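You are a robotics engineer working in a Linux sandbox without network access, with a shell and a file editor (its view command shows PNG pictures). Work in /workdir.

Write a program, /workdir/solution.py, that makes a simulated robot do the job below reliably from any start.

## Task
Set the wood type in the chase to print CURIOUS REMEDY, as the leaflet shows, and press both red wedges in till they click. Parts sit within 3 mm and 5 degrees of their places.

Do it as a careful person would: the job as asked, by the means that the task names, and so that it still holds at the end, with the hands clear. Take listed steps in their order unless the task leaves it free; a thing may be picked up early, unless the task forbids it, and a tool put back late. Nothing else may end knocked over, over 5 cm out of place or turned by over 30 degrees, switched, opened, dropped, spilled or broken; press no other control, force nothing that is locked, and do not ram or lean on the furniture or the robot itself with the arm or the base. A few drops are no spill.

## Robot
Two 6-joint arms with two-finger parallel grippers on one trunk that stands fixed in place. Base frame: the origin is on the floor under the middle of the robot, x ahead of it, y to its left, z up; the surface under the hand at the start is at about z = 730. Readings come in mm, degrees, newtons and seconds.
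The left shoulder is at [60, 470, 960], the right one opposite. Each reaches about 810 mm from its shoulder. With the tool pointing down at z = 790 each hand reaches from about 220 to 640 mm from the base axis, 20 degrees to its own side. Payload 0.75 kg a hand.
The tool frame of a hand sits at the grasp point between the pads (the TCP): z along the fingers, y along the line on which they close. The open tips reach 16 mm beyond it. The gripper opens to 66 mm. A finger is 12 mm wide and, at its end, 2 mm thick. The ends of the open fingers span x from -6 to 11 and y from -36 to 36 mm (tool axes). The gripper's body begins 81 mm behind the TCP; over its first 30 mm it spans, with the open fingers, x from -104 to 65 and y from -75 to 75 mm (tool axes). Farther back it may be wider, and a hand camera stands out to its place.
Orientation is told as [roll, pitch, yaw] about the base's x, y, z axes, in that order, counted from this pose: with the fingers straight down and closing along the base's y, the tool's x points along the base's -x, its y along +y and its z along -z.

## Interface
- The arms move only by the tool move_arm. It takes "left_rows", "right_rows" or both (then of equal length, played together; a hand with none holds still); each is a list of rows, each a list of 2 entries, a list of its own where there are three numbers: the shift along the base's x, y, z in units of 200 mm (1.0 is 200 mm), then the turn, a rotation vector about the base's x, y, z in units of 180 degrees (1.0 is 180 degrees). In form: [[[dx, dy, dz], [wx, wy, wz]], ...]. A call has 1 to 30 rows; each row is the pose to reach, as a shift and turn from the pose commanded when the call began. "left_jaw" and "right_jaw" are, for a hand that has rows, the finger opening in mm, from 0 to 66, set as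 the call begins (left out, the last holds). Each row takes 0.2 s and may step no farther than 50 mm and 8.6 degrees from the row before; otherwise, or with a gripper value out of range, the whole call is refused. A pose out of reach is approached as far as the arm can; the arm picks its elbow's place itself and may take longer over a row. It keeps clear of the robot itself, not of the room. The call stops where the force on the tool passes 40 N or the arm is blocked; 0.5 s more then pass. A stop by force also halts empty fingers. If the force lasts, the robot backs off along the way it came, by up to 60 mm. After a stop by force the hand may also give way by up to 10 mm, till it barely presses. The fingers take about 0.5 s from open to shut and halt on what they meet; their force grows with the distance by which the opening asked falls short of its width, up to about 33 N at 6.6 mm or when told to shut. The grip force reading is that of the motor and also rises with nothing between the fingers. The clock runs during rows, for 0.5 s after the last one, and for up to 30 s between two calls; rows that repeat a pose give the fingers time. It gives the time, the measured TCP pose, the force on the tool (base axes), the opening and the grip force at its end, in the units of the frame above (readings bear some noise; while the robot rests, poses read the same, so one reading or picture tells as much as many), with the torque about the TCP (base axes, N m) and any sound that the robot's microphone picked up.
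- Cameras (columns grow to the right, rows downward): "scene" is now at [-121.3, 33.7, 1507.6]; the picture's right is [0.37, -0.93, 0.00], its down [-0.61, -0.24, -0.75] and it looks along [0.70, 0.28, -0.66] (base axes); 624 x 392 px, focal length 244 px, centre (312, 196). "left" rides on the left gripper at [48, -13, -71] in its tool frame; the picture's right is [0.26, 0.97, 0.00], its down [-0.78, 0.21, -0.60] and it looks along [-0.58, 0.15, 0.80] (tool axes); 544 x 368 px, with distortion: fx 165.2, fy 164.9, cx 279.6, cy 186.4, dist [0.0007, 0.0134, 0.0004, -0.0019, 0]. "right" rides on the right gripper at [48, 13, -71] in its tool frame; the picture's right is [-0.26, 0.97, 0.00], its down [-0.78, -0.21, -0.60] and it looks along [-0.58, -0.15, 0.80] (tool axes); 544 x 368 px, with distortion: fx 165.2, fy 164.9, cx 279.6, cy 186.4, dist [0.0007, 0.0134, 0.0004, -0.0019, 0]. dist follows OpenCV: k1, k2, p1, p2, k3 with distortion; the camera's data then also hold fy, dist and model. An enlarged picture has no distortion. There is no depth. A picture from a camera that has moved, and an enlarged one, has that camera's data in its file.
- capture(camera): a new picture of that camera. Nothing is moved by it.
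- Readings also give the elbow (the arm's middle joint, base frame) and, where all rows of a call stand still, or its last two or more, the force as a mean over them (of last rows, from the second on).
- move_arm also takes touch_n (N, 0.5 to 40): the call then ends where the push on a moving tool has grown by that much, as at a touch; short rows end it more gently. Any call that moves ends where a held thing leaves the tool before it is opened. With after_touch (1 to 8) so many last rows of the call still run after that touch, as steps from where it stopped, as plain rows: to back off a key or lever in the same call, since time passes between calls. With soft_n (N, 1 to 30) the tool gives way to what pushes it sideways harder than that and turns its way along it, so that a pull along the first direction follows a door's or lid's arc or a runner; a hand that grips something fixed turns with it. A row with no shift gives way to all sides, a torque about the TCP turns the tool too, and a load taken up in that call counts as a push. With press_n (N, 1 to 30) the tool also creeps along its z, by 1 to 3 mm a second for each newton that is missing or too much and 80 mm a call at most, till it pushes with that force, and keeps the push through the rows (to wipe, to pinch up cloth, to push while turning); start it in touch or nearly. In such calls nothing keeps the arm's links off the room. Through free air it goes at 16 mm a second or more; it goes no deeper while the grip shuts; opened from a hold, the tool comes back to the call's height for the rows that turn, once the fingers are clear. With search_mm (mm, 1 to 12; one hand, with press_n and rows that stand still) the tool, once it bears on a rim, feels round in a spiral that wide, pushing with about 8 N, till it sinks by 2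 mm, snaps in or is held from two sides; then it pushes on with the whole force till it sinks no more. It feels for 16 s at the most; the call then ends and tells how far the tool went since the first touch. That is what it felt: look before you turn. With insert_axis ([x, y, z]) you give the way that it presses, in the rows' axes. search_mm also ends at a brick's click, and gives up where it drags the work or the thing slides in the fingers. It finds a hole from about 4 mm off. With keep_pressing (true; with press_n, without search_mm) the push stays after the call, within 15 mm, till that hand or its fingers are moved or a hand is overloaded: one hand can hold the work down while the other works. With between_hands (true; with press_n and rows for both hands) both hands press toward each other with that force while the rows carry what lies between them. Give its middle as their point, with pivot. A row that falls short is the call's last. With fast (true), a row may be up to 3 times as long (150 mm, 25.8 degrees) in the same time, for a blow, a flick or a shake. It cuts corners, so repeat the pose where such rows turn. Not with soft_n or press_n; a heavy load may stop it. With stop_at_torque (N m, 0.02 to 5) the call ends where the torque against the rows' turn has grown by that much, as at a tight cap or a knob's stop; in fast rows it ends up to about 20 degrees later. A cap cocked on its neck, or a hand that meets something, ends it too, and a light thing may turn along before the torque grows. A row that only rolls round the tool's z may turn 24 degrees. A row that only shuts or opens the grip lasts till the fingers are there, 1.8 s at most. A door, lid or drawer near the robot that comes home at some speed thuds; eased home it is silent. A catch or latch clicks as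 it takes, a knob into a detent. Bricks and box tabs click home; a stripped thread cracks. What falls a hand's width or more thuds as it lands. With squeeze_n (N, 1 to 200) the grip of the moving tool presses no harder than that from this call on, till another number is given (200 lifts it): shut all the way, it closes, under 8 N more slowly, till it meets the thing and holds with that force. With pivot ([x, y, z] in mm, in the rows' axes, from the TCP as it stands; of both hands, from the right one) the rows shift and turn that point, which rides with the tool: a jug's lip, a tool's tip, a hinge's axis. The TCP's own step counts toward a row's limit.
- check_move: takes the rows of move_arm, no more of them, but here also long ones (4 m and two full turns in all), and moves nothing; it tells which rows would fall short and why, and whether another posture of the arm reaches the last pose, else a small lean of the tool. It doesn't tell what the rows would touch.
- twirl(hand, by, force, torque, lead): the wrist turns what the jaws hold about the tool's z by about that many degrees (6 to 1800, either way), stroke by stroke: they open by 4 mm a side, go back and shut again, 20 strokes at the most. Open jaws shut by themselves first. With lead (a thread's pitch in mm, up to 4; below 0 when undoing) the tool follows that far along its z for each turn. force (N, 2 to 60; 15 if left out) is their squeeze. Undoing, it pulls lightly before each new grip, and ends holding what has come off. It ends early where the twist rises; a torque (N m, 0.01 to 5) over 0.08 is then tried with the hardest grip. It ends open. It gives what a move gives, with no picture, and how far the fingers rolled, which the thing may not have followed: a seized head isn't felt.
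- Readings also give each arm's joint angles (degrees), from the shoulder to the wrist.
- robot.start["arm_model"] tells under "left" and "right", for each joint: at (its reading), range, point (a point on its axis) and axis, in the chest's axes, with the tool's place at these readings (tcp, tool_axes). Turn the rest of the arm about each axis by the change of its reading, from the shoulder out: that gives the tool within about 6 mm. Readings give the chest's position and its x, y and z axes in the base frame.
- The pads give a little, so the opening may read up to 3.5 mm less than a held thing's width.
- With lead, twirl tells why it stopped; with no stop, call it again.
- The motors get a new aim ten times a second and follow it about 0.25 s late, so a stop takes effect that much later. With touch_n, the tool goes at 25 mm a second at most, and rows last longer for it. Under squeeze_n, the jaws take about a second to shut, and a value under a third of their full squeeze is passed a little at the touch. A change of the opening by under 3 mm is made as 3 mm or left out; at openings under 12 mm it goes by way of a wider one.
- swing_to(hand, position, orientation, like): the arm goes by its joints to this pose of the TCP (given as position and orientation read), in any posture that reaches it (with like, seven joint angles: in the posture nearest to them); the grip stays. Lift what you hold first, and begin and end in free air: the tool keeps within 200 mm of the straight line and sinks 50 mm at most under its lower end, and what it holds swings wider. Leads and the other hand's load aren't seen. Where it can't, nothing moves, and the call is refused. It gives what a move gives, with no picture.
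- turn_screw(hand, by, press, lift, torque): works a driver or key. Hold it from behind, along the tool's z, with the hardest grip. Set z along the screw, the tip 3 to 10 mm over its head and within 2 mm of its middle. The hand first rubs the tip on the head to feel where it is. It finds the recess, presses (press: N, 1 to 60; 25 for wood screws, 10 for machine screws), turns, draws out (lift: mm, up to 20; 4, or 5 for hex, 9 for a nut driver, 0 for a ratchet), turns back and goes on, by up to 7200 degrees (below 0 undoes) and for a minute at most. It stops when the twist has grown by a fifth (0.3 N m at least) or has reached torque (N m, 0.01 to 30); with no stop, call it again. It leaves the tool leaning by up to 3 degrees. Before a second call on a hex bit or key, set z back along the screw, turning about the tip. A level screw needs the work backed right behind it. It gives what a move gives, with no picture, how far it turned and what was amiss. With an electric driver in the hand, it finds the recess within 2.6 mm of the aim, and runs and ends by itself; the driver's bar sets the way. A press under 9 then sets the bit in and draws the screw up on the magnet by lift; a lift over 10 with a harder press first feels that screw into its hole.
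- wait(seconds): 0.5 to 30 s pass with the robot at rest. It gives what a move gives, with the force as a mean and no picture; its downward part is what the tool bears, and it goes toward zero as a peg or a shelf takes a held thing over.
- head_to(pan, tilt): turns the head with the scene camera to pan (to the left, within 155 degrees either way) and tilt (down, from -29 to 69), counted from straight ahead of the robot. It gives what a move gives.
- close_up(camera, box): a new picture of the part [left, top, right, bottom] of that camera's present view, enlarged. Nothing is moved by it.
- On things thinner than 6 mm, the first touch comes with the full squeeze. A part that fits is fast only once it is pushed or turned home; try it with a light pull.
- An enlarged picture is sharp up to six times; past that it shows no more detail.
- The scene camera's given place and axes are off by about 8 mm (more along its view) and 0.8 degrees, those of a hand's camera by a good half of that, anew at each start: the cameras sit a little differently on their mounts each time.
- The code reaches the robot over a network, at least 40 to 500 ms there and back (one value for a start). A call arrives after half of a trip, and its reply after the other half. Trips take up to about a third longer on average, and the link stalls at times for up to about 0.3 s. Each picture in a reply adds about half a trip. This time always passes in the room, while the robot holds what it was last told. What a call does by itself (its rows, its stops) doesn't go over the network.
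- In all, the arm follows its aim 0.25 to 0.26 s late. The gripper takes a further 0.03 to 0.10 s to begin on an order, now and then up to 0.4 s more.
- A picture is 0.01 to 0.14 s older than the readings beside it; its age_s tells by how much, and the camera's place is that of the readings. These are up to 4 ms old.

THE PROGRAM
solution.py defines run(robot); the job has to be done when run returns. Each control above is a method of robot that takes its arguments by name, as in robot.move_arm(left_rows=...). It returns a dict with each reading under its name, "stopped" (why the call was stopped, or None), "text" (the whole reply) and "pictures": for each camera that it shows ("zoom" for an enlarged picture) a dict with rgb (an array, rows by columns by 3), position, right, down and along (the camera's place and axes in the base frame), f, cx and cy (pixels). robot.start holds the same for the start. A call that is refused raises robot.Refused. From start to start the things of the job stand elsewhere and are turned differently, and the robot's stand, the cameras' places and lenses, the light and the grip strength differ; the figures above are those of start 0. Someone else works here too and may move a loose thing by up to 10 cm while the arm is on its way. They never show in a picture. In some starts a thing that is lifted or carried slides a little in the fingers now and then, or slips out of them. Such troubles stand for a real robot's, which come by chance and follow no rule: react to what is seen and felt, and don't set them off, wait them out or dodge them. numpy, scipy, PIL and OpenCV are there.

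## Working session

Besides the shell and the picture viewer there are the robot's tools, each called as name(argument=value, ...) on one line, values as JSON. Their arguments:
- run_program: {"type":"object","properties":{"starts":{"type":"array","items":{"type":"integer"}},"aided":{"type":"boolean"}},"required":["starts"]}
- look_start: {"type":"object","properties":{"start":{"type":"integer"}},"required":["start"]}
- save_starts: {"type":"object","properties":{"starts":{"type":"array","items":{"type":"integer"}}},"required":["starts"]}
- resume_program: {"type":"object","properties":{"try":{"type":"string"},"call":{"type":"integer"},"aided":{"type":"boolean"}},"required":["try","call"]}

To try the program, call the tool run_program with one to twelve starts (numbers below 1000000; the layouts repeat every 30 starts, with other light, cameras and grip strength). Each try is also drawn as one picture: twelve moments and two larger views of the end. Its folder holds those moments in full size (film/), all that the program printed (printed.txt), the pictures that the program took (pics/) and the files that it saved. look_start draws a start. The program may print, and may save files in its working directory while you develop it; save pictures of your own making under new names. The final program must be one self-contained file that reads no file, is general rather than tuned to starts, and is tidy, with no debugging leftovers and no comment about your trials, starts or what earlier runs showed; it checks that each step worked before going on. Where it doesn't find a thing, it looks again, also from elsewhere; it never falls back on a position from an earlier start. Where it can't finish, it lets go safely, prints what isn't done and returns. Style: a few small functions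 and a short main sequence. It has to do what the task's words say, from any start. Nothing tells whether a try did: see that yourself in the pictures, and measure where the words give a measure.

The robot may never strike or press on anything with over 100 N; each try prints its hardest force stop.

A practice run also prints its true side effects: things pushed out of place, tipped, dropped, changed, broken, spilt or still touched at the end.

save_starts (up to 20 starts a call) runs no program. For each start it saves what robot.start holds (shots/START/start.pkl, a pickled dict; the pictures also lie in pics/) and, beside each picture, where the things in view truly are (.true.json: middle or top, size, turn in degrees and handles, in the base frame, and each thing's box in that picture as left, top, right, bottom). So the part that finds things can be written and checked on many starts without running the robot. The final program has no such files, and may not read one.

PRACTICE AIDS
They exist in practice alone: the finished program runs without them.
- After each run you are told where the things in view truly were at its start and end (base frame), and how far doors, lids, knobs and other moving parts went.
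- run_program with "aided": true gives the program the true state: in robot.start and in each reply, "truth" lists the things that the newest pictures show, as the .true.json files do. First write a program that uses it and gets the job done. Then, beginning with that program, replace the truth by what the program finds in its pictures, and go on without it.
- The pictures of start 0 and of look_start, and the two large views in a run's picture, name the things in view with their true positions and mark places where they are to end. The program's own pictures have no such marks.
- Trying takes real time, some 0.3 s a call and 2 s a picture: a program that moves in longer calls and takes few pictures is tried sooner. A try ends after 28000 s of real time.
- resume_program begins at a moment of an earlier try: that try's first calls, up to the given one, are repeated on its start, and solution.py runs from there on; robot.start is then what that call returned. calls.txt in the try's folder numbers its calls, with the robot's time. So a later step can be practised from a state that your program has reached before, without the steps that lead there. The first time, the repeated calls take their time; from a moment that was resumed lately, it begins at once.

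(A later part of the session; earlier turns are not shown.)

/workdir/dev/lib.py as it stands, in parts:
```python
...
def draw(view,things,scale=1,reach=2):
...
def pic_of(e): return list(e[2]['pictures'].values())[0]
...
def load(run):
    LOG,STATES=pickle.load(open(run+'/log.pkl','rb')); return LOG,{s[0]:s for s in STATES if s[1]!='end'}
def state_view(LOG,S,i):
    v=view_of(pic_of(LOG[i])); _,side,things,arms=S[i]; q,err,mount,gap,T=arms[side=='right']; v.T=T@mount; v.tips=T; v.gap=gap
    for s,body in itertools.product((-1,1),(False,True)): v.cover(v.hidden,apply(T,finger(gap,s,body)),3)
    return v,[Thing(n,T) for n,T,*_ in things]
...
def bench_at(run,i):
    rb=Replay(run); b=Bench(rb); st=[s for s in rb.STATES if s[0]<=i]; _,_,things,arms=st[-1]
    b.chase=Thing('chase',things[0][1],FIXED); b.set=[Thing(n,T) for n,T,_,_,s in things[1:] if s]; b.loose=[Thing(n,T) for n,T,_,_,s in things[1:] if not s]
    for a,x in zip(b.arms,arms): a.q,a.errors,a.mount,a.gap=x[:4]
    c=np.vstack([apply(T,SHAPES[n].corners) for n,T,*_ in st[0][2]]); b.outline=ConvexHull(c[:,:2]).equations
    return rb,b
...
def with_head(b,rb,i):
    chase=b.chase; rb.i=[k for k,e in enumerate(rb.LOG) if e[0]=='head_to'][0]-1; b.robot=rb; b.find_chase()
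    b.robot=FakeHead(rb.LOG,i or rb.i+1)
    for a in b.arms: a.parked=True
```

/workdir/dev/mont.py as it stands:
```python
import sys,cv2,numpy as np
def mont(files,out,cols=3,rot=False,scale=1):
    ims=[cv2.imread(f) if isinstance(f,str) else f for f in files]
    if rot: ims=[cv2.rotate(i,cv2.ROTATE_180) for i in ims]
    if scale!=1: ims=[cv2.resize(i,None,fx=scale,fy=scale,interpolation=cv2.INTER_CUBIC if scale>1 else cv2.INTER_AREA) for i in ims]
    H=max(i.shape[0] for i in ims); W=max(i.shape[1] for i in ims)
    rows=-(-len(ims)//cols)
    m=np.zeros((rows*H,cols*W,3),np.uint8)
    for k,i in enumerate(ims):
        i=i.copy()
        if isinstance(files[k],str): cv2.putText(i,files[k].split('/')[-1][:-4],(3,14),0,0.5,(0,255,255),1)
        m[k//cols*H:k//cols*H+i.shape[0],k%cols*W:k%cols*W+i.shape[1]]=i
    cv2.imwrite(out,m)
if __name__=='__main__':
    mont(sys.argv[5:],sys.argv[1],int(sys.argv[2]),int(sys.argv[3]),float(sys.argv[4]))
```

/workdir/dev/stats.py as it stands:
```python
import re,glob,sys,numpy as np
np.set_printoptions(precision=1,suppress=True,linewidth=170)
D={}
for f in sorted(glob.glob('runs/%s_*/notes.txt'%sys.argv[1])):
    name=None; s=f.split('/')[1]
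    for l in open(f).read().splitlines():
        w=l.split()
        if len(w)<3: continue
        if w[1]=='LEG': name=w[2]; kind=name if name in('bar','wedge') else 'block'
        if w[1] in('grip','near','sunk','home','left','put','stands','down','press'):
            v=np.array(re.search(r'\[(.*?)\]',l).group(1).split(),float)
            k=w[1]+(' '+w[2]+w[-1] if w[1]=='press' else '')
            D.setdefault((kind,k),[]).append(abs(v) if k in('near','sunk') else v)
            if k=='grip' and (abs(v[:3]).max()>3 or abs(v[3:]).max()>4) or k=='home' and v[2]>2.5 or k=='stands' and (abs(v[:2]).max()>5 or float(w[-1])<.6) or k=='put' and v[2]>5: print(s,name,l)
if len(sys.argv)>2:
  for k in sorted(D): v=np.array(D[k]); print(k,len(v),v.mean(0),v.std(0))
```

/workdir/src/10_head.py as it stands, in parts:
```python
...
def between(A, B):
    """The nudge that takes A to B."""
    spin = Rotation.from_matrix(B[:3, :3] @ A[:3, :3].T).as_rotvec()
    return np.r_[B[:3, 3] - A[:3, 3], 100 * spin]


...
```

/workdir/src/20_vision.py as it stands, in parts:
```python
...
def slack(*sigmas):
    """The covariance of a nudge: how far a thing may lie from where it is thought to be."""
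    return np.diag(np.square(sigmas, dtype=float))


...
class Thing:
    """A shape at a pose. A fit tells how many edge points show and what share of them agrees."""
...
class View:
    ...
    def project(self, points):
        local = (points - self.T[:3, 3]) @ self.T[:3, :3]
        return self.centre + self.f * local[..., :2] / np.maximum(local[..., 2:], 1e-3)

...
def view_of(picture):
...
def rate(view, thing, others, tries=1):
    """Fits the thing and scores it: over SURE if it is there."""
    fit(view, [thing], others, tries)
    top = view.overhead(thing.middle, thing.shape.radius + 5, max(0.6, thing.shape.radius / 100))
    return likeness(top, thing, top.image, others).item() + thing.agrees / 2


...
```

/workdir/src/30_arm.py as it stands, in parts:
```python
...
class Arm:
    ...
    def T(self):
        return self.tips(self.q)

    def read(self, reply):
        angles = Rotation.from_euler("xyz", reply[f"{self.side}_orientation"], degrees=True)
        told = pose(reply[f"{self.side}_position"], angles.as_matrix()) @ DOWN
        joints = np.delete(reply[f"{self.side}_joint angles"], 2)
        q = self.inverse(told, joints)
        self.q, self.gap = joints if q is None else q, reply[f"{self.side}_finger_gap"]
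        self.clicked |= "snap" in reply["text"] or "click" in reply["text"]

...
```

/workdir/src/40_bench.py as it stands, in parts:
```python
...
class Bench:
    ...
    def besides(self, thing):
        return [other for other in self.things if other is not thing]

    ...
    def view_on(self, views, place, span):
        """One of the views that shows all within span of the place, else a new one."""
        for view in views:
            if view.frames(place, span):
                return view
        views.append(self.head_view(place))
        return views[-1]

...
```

View /tmp/m.png

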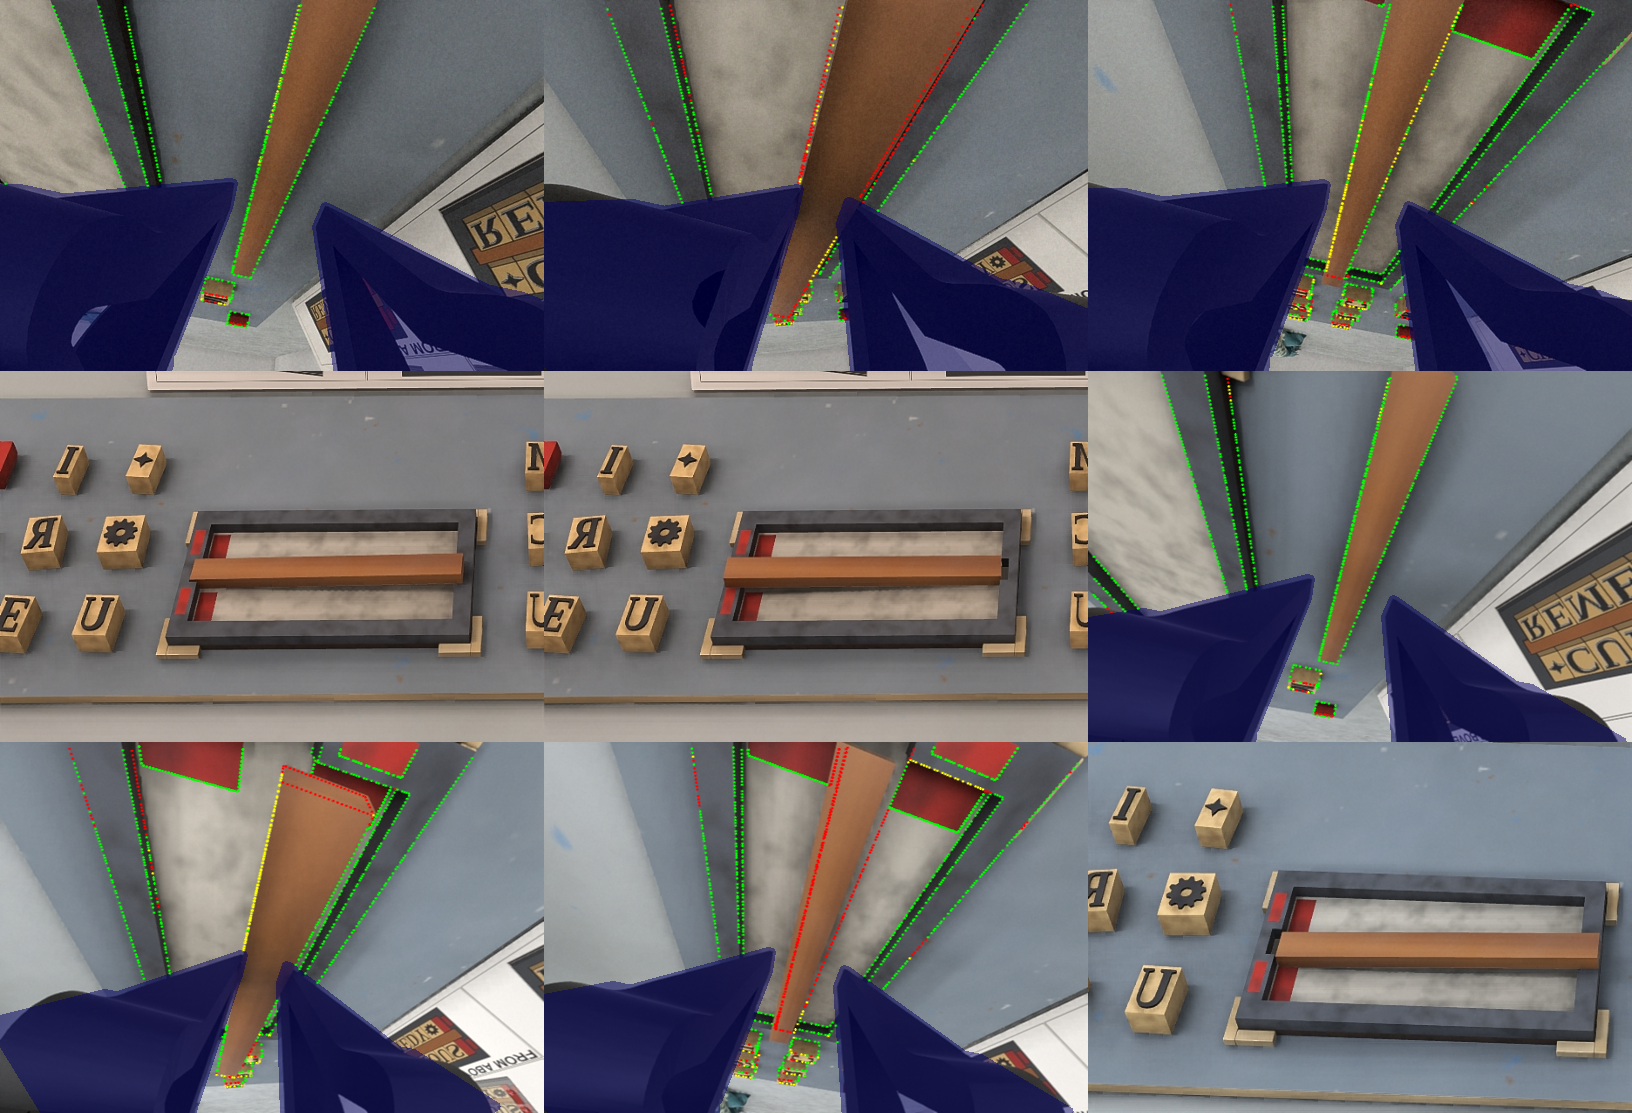

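```bash
cd /workdir && awk '/LEG wedge/{p=1} p' runs/023_start43/notes.txt | cut -c1-130 | tail -52; grep -A3 'LEG cog\|LEG Y' runs/023_start41/notes.txt >/dev/null; awk '/LEG M/{p=1} /LEG wedge/{p=0} p' runs/023_start41/notes.txt | grep 'home\|left \[' ; cat > /tmp/t8.py <<'EOF'
exec(open('/workdir/dev/lib.py').read())
ims=[]
for s,idx,h in ((41,(316,326,328),(340,)),):
    LOG,S=load('runs/023_start%d'%s)
    for i in sorted(S):
        if 314<i<338: v,things=state_view(LOG,S,i); ims.append(draw(v,things)); print(i)
    for i in h:
        while not (LOG[i][0]=='close_up' and LOG[i][1]['camera']=='scene'): i+=1
        j=[k for k in range(i-3,i+5) if LOG[k][0]=='close_up' and LOG[k][1]['camera']=='scene']
        for p in ((470,270,750.),(470,400,750.)):
            k=min(j,key=lambda k:norm(view_of(pic_of(LOG[k])).project(np.array(p))-(312,196)))
            ims.append(cv2.resize(pic_of(LOG[k])['rgb'][...,::-1],ims[0].shape[1::-1]))
mont(ims,'/tmp/m.png',2)
EOF
python3 /tmp/t8.py
```

```text
 313 find wedge 63 0.87
 314 down [ 0.4 -0.7  0.4 -0.2 -0.  -0.2]
 315 lifted 15.10 [ 0.4  0.   0.4 -8.7 -0.  -0. ]
 318 put [ 1.1 -1.  -0.4  0.  -0.2 -0.2]
 320 stands [ 1.2 -1.2 -0.   0.  -0.  -0.1] 0.92
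 320 LEG wedge left 0.98 [461.2  48.8 740.6] -> [439.8 297.7 746.5] [ 0.1 -0.1 -1. ]
 325 find wedge 51 1.00
 326 down [-0.1 -0.  -0.8  0.2  0.3  0.2]
 327 lifted 34.30 [ 0.   0.  -0.8  0.4  0.   0. ]
 329 grip [ 0.  -0.6 -0.3  0.6  0.1  0.4] 0.98
 330 near [-5.6  0.7 27.8 -0.1  5.6 -0.4]
 331 sunk [ 4.  -0.3 16.4 -0.6 -1.5  0.1]
 332 home [ 6.1 -2.2 15.  -1.6 -2.1  1. ]
 335 grip [ 0.1  1.7 -1.6  2.5 -0.3 -0.6] 0.87
 336 near [-6.4  1.2 26.5  0.3  5.6 -0.1]
 337 sunk [-0.  -0.6 -0.4 -0.1  0.2 -0.1]
 338 home [-0.1 -1.1 -0.5 -0.2 -0.   0.4]
 339 press 10 [-0.5 -0.6 -0.8  0.1  0.2  0.2] False
 340 press 16 [-1.3 -0.2 -1.2  0.5  0.2  0. ] False
 341 press 23 [-1.5 -0.1 -1.5  0.5  0.4  0. ] False
 342 press 30 [-1.3 -0.2 -2.1  0.5  0.2  0. ] False
 345 grip [ 0.  -0.3 -0.4  0.7 -0.1 -0.1] 0.82
 346 near [-6.3  1.5 27.3  0.2  5.4  0.2]
 347 sunk [ 0.4 -0.4 -0.1  0.4 -0.1 -0.1]
 348 home [ 0.6 -1.2 -0.2 -1.  -0.   0.4]
 349 press 10 [-0.3 -0.6 -0.3  0.2  0.  -0.1] False
 350 press 16 [-0.6 -0.5 -0.8  0.2  0.2 -0.1] False
 351 press 23 [-0.4 -0.3 -1.3  0.4  0.   0.1] False
 352 press 30 [-0.6 -0.3 -1.8  0.4  0.  -0.1] False
 355 grip [-0.  -0.  -0.1  0.2 -0.1 -0.2] 0.70
 357 near [-4.4  1.8 27.9  0.   5.1  0. ]
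 358 sunk [ 0.5 -0.2 -0.3  0.2 -0.3  0.1]
 359 home [ 0.5 -0.7 -0.4 -0.4 -0.3  0.6]
 360 press 10 [ 0.1 -0.3 -0.8  0.2 -0.3  0.1] False
 361 press 16 [-0.7 -0.3 -0.9  0.3  0.1  0.2] False
 362 press 23 [-0.8 -0.2 -1.4  0.3  0.1  0.2] False
 363 press 30 [-0.5 -0.2 -1.9  0.3 -0.1  0.2] False
 364 MISHAP the wedge does not go down into the chase
 366 put [-0.1 -0.2 -2.   0.2 -0.1  0.1]
 373 missing []
 373 LEG wedge left 0.18 [439.9 349.8 740.6] -> [439.8 297.7 746.5] [ 0.  0. -1.]
 376 find wedge 49 0.98
 377 down [ 1.6 -0.1  0.6 -0.2  0.  -0.2]
 378 lifted 34.30 [ 0.  -0.1  0.6 -0.2  0.  -0. ]
 380 grip [-0.  -0.5 -0.5 -0.2 -0.   0.1] 1.00
 381 near [-3.7  1.3 26.9  0.2  4.7 -0.2]
 382 sunk [ 1.4  0.3  0.6  0.3 -0.3 -0.3]
 383 home [ 1.4 -0.5  0.3 -0.7 -0.2  1. ]
 384 press 10 [ 1.2 -0.2  0.  -0.  -0.3 -0.1] False
 385 press 16 [ 0.3  0.8 -1.2 -0.  -0.3  0.1] True
 387 left [ 0.5 -0.1  0.9  0.3  0.2  0.6] 0.82 True
cpu 275
 202 home [ 1.4 -0.5  0.7 -0.4  0.1  0.3]
 204 left [ 0.7 -0.2  1.1  0.9  0.6  0.1] 0.88 True
 229 home [ 0.7  0.2  0.5 -0.1  0.2  0.7]
 231 left [ 0.8  0.6  0.8  0.3 -0.2  0.1] 0.89 True
 241 home [ 1.2 -0.6  0.4 -0.7  0.2  0.9]
 243 left [0.7 0.1 0.9 0.6 0.1 0.4] 0.93 True
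 267 home [ 0.4  1.5  0.5 -0.   0.4  1.3]
 269 left [ 0.6  1.3  1.   0.3 -0.2  0.8] 0.85 True
 279 home [ 1.8  5.7  0.2  0.2 -0.   0.6]
 281 left [ 0.9  4.   1.9 -6.3  0.5  0.3] 0.78 True
316
326
```

View /tmp/m.png

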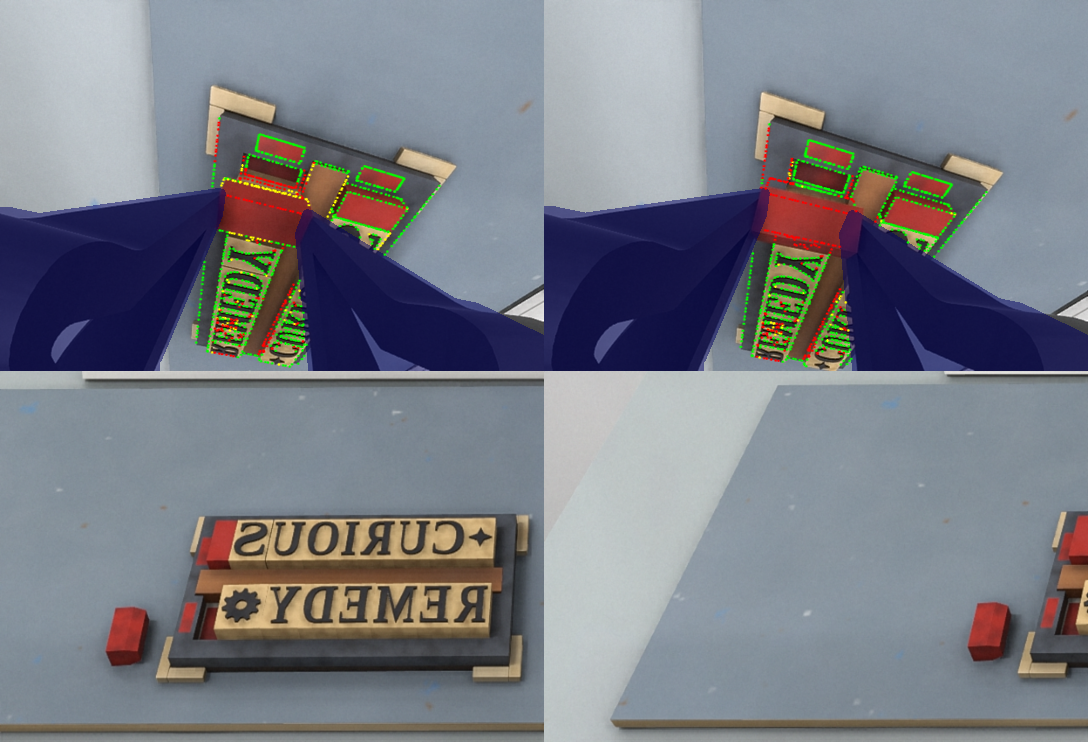

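```bash
cd /workdir && cat > /tmp/t10.py <<'EOF'
exec(open('/workdir/dev/lib.py').read())
for s in (32,33,35,36,37,38,39,40,43)[int(sys.argv[1])::2]:
    run='runs/023_start%d'%s
    rb,b=bench_at(run,10**6); old=b.chase.T; with_head(b,rb,len(rb.LOG)-1); off=b.chase.T@inv(old)
    for t in b.set: t.T=off@t.T
    views=[]; out=[]; t0=time.time()
    for t in [b.set[i] for i in (1,8,9,15,16,17)]:
        trial=Thing(t.name,t.T,slack(.3,2,.8,.02,.02,1)); v=b.view_on(views,t.T[:3,3],t.shape.radius)
        r=rate(v,trial,b.besides(t),3); out.append('%s %s'%(t.name,between(inv(b.chase.T)@t.T,inv(b.chase.T)@trial.T)[:3].round(1)))
    print(s,*out,flush=True)
EOF
(python3 /tmp/t10.py 0 > /tmp/o0 & python3 /tmp/t10.py 1 > /tmp/o1; wait); cat /tmp/o0 /tmp/o1; for f in runs/023_*/notes.txt; do awk '/LEG wedge/{p=1} p' $f | grep 'home\|press' | cut -c6-70 | awk '{gsub(/\[|\]/," "); if($1=="home") printf "\n%s y %s z %s:",FILENAME,$3,$4; else printf "  %s y %s z %s %s",$2,$4,$5,$NF}'; done
```

```text
32 star [ 0.1 -0.7  0.4] S [ 0.1 -0.5  0.8] R [ 0.1 -0.6  0.3] cog [ 0.2 -0.6  1.1] wedge [ 0.1 -0.9  0.5] wedge [ 0.1 -1.3  0.5]
35 star [ 0.1 -0.7  0.6] S [ 0.2 -0.5  1. ] R [ 0.1 -0.5  0.7] cog [ 0.2 -0.7  1.1] wedge [ 0.1 -0.8  0.6] wedge [ 0.1 -0.7  0.6]
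37 star [ 0. -0.  0.] S [0.1 0.1 0.5] R [0.  0.3 0.2] cog [0.  0.4 0.2] wedge [-0.   0.2 -0. ] wedge [0.  0.5 0.1]
39 star [ 0.  -0.3  0.3] S [ 0.1 -0.3  0.5] R [ 0.1 -0.4  0.4] cog [ 0.1 -0.2  0.4] wedge [ 0.1 -0.9  0.2] wedge [ 0.1 -0.3  0.3]
43 star [0.  0.  0.1] S [ 0.1 -0.2  0.6] R [0.  0.7 0.1] cog [ 0.1 -0.3  0.6] wedge [ 0.  -0.   0.3] wedge [ 0.1 -0.   0.4]
33 star [ 0.1 -0.8  0.4] S [ 0.1 -0.3  0.7] R [ 0.  -0.4  0.2] cog [ 0.2 -0.5  1. ] wedge [ 0.1 -0.8  0.5] wedge [ 0.1 -1.1  0.5]
36 star [ 0.1 -0.9  0.8] S [ 0.1 -0.6  0.8] R [ 0.2 -0.7  1.1] cog [ 0.2 -0.7  1.1] wedge [ 0.1 -0.9  0.6] wedge [ 0.1 -0.5  0.7]
38 star [ 0.  -0.5  0.2] S [ 0.1 -0.   0.6] R [ 0.1 -0.5  0.3] cog [ 0.2 -0.3  0.9] wedge [ 0.1 -0.2  0.3] wedge [ 0.1 -0.8  0.4]
40 star [ 0.1 -0.7  0.6] S [ 0.2 -0.6  1. ] R [ 0.1 -1.   0.3] cog [ 0.2 -0.8  1.2] wedge [ 0.1 -0.8  0.5] wedge [ 0.1 -1.5  0.3]

- y -0.3 z 0.5:  10 y 0.6 z -0.8 True
- y 0.3 z 0.9:  10 y 0.9 z 0.5 True
- y -0.6 z 1.:  10 y 0.1 z -1.9 True
- y -0.2 z 0.2:  10 y 0.2 z -0.1 False  16 y 0.5 z -1.8 True
- y -0.6 z 0.5:  10 y -0.3 z 0.2 False  16 y 0.3 z -1.6 True
- y 0. z 0.6:  10 y 0.9 z -0.4 True
- y -0.2 z 1.:  10 y 0.6 z -0.4 True
- y 2. z 2.4:  10 y 3. z 0.8 True
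- y -0.3 z 0.2:  10 y 0.4 z -1.5 True
- y -0.8 z -0.2:  10 y -0.2 z -0.4 False  16 y 0.2 z -1.2 False  23 y 0.5 z -1.7 False  30 y 1. z -3.4 True
- y -0.3 z 1.3:  10 y 0.6 z -0.1 True
- y 0.2 z 0.7:  10 y 0.9 z 0.1 False  16 y 1.6 z -2.3 True
- y 0.1 z 0.7:  10 y 0.2 z 0.6 False  16 y 0.6 z -1.8 True
- y 0.2 z -0.1:  10 y 0.6 z -0.5 False  16 y 0.8 z -1.8 True
- y 0. z 0.7:  10 y 0.9 z -0.6 True
- y 1.3 z 0.9:
- y 0.2 z 1.:  10 y 0.5 z -0.5 True
- y 0.7 z 4.4:  10 y 3.2 z -2.2 False  16 y 3.8 z -3.3 False  23 y 4.3 z -4.6 False  30 y 4.9 z -5.5 False
- y 3.2 z 2.:  10 y 3.5 z 1.7 False  16 y 3.6 z 1.6 False
- y -1.5 z 0.6:  10 y -0.6 z -0.6 True
- y -2.2 z 15.:
- y -1.1 z -0.5:  10 y -0.6 z -0.8 False  16 y -0.2 z -1.2 False  23 y -0.1 z -1.5 False  30 y -0.2 z -2.1 False
- y -1.2 z -0.2:  10 y -0.6 z -0.3 False  16 y -0.5 z -0.8 False  23 y -0.3 z -1.3 False  30 y -0.3 z -1.8 False
- y -0.7 z -0.4:  10 y -0.3 z -0.8 False  16 y -0.3 z -0.9 False  23 y -0.2 z -1.4 False  30 y -0.2 z -1.9 False
- y -0.5 z 0.3:  10 y -0.2 z 0. False  16 y 0.8 z -1.2 True
```

```bash
cd /workdir && grep -B6 -A6 "left the tool" runs/023_start32/notes.txt | cut -c1-140; grep -B8 -A3 "passed its limit" runs/023_start36/notes.txt | cut -c1-140;  grep -B5 -A8 "cannot reach" runs/023_start35/notes.txt | cut -c1-140; grep -B3 -A3 "not fit" runs/023_start33/notes.txt | cut -c1-140; python3 dev/stats.py 023 | grep -v "start34\|wedge\|bar" | cut -c1-120
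```

```text
 168 put [-0.7 -0.5  0.1  0.1 -0.5  0.4]
 170 stands [-0.7 -0.2  0.   0.  -0.   1.8] 0.96
 170 LEG R left 0.33 [459.3  24.8 741.5] -> [480.7 107.3 747.4] [ 0.  -0.1 -1. ]
 175 find R 144 0.98
 176 down [-0.8  0.9 -1.9  0.7  0.2  0.1]
 179 lifted 34.90 [ 0.  -1.4  1.7 -0.5 -0.   0. ]
 180 MISHAP the left arm was stopped: stopped in row 6 (left hand): the held thing left the tool; the commanded pose is now the measured one
 194 missing []
 194 LEG R left 4.37 [480.4 107.7 750. ] -> [460.   50.  741.5] [-0.1  0.  -1. ]
 197 find R 159 0.94
 198 down [ 0.4  0.1 -0.2  0.1  0.1  0.1]
 199 lifted 24.90 [ 0.4  0.  -0.1  0.   0.1  0. ]
 202 put [-0.5  0.2 -1.3 -0.   0.1  0.3]
  24 LEG bar left 3.59 [620.5 188.  739.6] -> [490.9 183.8 745.5] [ 0.  -0.4 -0.9]
  27 find bar 177 0.93
  28 down [-0.6  0.5 -0.6  0.6  0.5 -0.2]
  29 lifted 18.90 [ 0.   0.5 -0.6  0.6  0.  -0. ]
  31 grip [-0.1  0.2  0.4  0.1  0.9 -0.5] 0.67
  32 near [  3.6  -2.3  20.8   2.3 -19.2  -0.3]
  33 sunk [ -1.    2.1   6.3   2.8 -19.2  -0.9]
  34 home [-0.4  1.8 -0.3  0.7 -0.8 -0.4]
  35 MISHAP the left arm was stopped: stopped in row 1 (left hand): the force on the tool passed its limit at 40 N (the readings are from af
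  44 missing []
  44 LEG star left 1.20 [603.  358.7 739.6] -> [519.1  89.9 745.5] [-0.  -0.2 -1. ]
  46 find star 86 0.00
 290 left [-0.3 -0.1  0.2  0.2 -0.1  0.2] 0.82 True
 290 LEG wedge right 8.27 [ 635.5 -118.   739.6] -> [440.   25.  739.6] [ 0.6  0.1 -0.8]
 295 find wedge 58 0.88
 296 down [-0.2 -0.4 -1.4 -0.   0.3 -0.7]
 297 lifted 14.90 [-0.2  0.  -1.4 -8.7  0.3  0. ]
 299 MISHAP the right arm cannot reach [440.  25. 750.]
 301 put [ 0.2 -1.7 -1.5 -0.4  0.3 -0.6]
 309 missing []
 309 LEG wedge left 1.03 [460.2  23.3 739.6] -> [449.4 281.8 745.5] [ 0.1 -0.1 -1. ]
 312 find wedge 60 1.00
 313 down [0.5 0.3 0.4 0.6 0.4 0. ]
 314 lifted 34.30 [ 0.  -0.1  0.4  0.7 -0.   0. ]
 316 grip [-0.1 -0.1 -1.5 -0.2  0.1  0.1] 0.57
 318 near [-3.8  2.  29.  -0.   4.9 -0.1]
 242 put [-0.9 -0.9 -1.3 -0.1  0.2  0.3]
 244 stands [-1.6 -1.  -0.   0.  -0.  -0.3] 0.97
 244 LEG Y left 1.11 [458.4  -1.  740.7] -> [480.6 230.2 746.6] [-0.  -0.2 -1. ]
 249 MISHAP the left hand's picture does not fit
 258 missing []
 258 LEG Y left 3.11 [465.9 -59.8 740.7] -> [480.6 230.2 746.6] [-0.  -0.5 -0.9]
 261 find Y 147 0.96
023_start40 S  135 grip [ 0.  -0.1  4.7  3.8  0.1 -0. ] 0.61
023_start43 Y  259 grip [-0.   1.  -3.8  0.1 -0.1 -0.3] 0.62
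```

```bash
cd /workdir && cat > /tmp/t8.py <<'EOF'
exec(open('/workdir/dev/lib.py').read())
LOG,S=load('runs/023_start36')
for i in range(31,38):
    r=LOG[i][2]; print(i,LOG[i][0],r.get('left_wrist_force'),r.get('left_wrist_torque'),r.get('left_finger_gap'),r.get('left_position'),r.get('left_joint angles'),r.get('stopped'))
import re
for s in range(32,44):
    LOG,S=load('runs/023_start%d'%s)
    F=[(round(norm(r['left_wrist_force'])),i) for i,(n,k,r) in enumerate(LOG) if n=='move_arm']
    print(s,sorted(F)[::-1][:6],'median',np.median([f for f,i in F]), 'grip',np.median([r['left_grasp_force'] for n,k,r in LOG if n=='move_arm' and 30<r['left_finger_gap']<36]))
EOF
python3 /tmp/t8.py
```

```text
31 close_up None None None None None None
32 move_arm [-6.7, 2.4, 2.7] [0.07, 0.06, -0.07] 18.9 [494.0, 234.0, 784.9] [21.4, 35.0, 0.0, 97.7, 31.3, 36.6, -97.2] None
33 move_arm [22.8, -9.0, -6.2] [0.01, 0.05, -0.05] 18.9 [489.5, 238.0, 770.9] [21.1, 36.1, 0.0, 99.1, 32.9, 34.7, -99.9] None
34 move_arm [-8.1, 2.6, 13.0] [0.22, -0.21, 0.1] 18.9 [493.7, 239.3, 764.8] [19.0, 41.5, 0.0, 89.4, 30.8, 48.7, -94.2] None
35 move_arm [-1.9, 0.2, -1.8] [0.01, -0.15, 0.08] 26.9 [493.0, 239.0, 763.9] [19.0, 41.6, 0.0, 89.4, 30.8, 48.8, -94.2] stopped in row 1 (left hand): the force on the tool passed its limit at 40 N (the readings are from after the stop); the commanded pose is now the measured one
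36 move_arm [0.3, 0.1, -5.9] [-0.09, -0.24, 0.14] 26.6 [489.0, 240.7, 796.9] [19.0, 37.7, 0.0, 89.2, 28.7, 53.7, -90.9] None
37 swing_to [2.3, -0.6, -1.1] [-0.03, -0.24, 0.15] 26.6 [486.6, 241.8, 798.1] [19.0, 37.5, 0.0, 89.2, 28.2, 54.5, -90.4] None
32 [(25, 40), (23, 34), (22, 178), (22, 58), (20, 356), (20, 304)] median 7.0 grip 26.0
33 [(21, 269), (21, 178), (21, 133), (21, 33), (20, 128), (19, 293)] median 7.0 grip 21.0
34 [(24, 58), (23, 360), (23, 309), (23, 275), (23, 230), (23, 197)] median 10.5 grip 32.9
35 [(25, 63), (24, 288), (24, 51), (23, 52), (22, 33), (21, 162)] median 8.0 grip 32.0
36 [(25, 33), (24, 334), (24, 147), (24, 71), (23, 70), (22, 200)] median 7.0 grip 30.0
37 [(26, 313), (25, 37), (22, 312), (22, 66), (22, 54), (20, 283)] median 7.0 grip 24.0
38 [(22, 62), (22, 51), (21, 180), (21, 73), (21, 50), (21, 33)] median 7.5 grip 33.0
39 [(25, 309), (23, 77), (22, 73), (21, 76), (21, 72), (21, 36)] median 7.0 grip 24.0
40 [(26, 138), (23, 59), (23, 35), (22, 100), (21, 324), (21, 177)] median 7.0 grip 29.9
41 [(36, 333), (27, 332), (25, 323), (24, 32), (22, 142), (21, 322)] median 7.0 grip 33.0
42 [(22, 30), (21, 36), (16, 27), (16, 26), (13, 29), (12, 32)] median 7.0 grip 0.0
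43 [(34, 332), (33, 363), (32, 352), (32, 342), (27, 262), (26, 362)] median 8.0 grip 32.9
```

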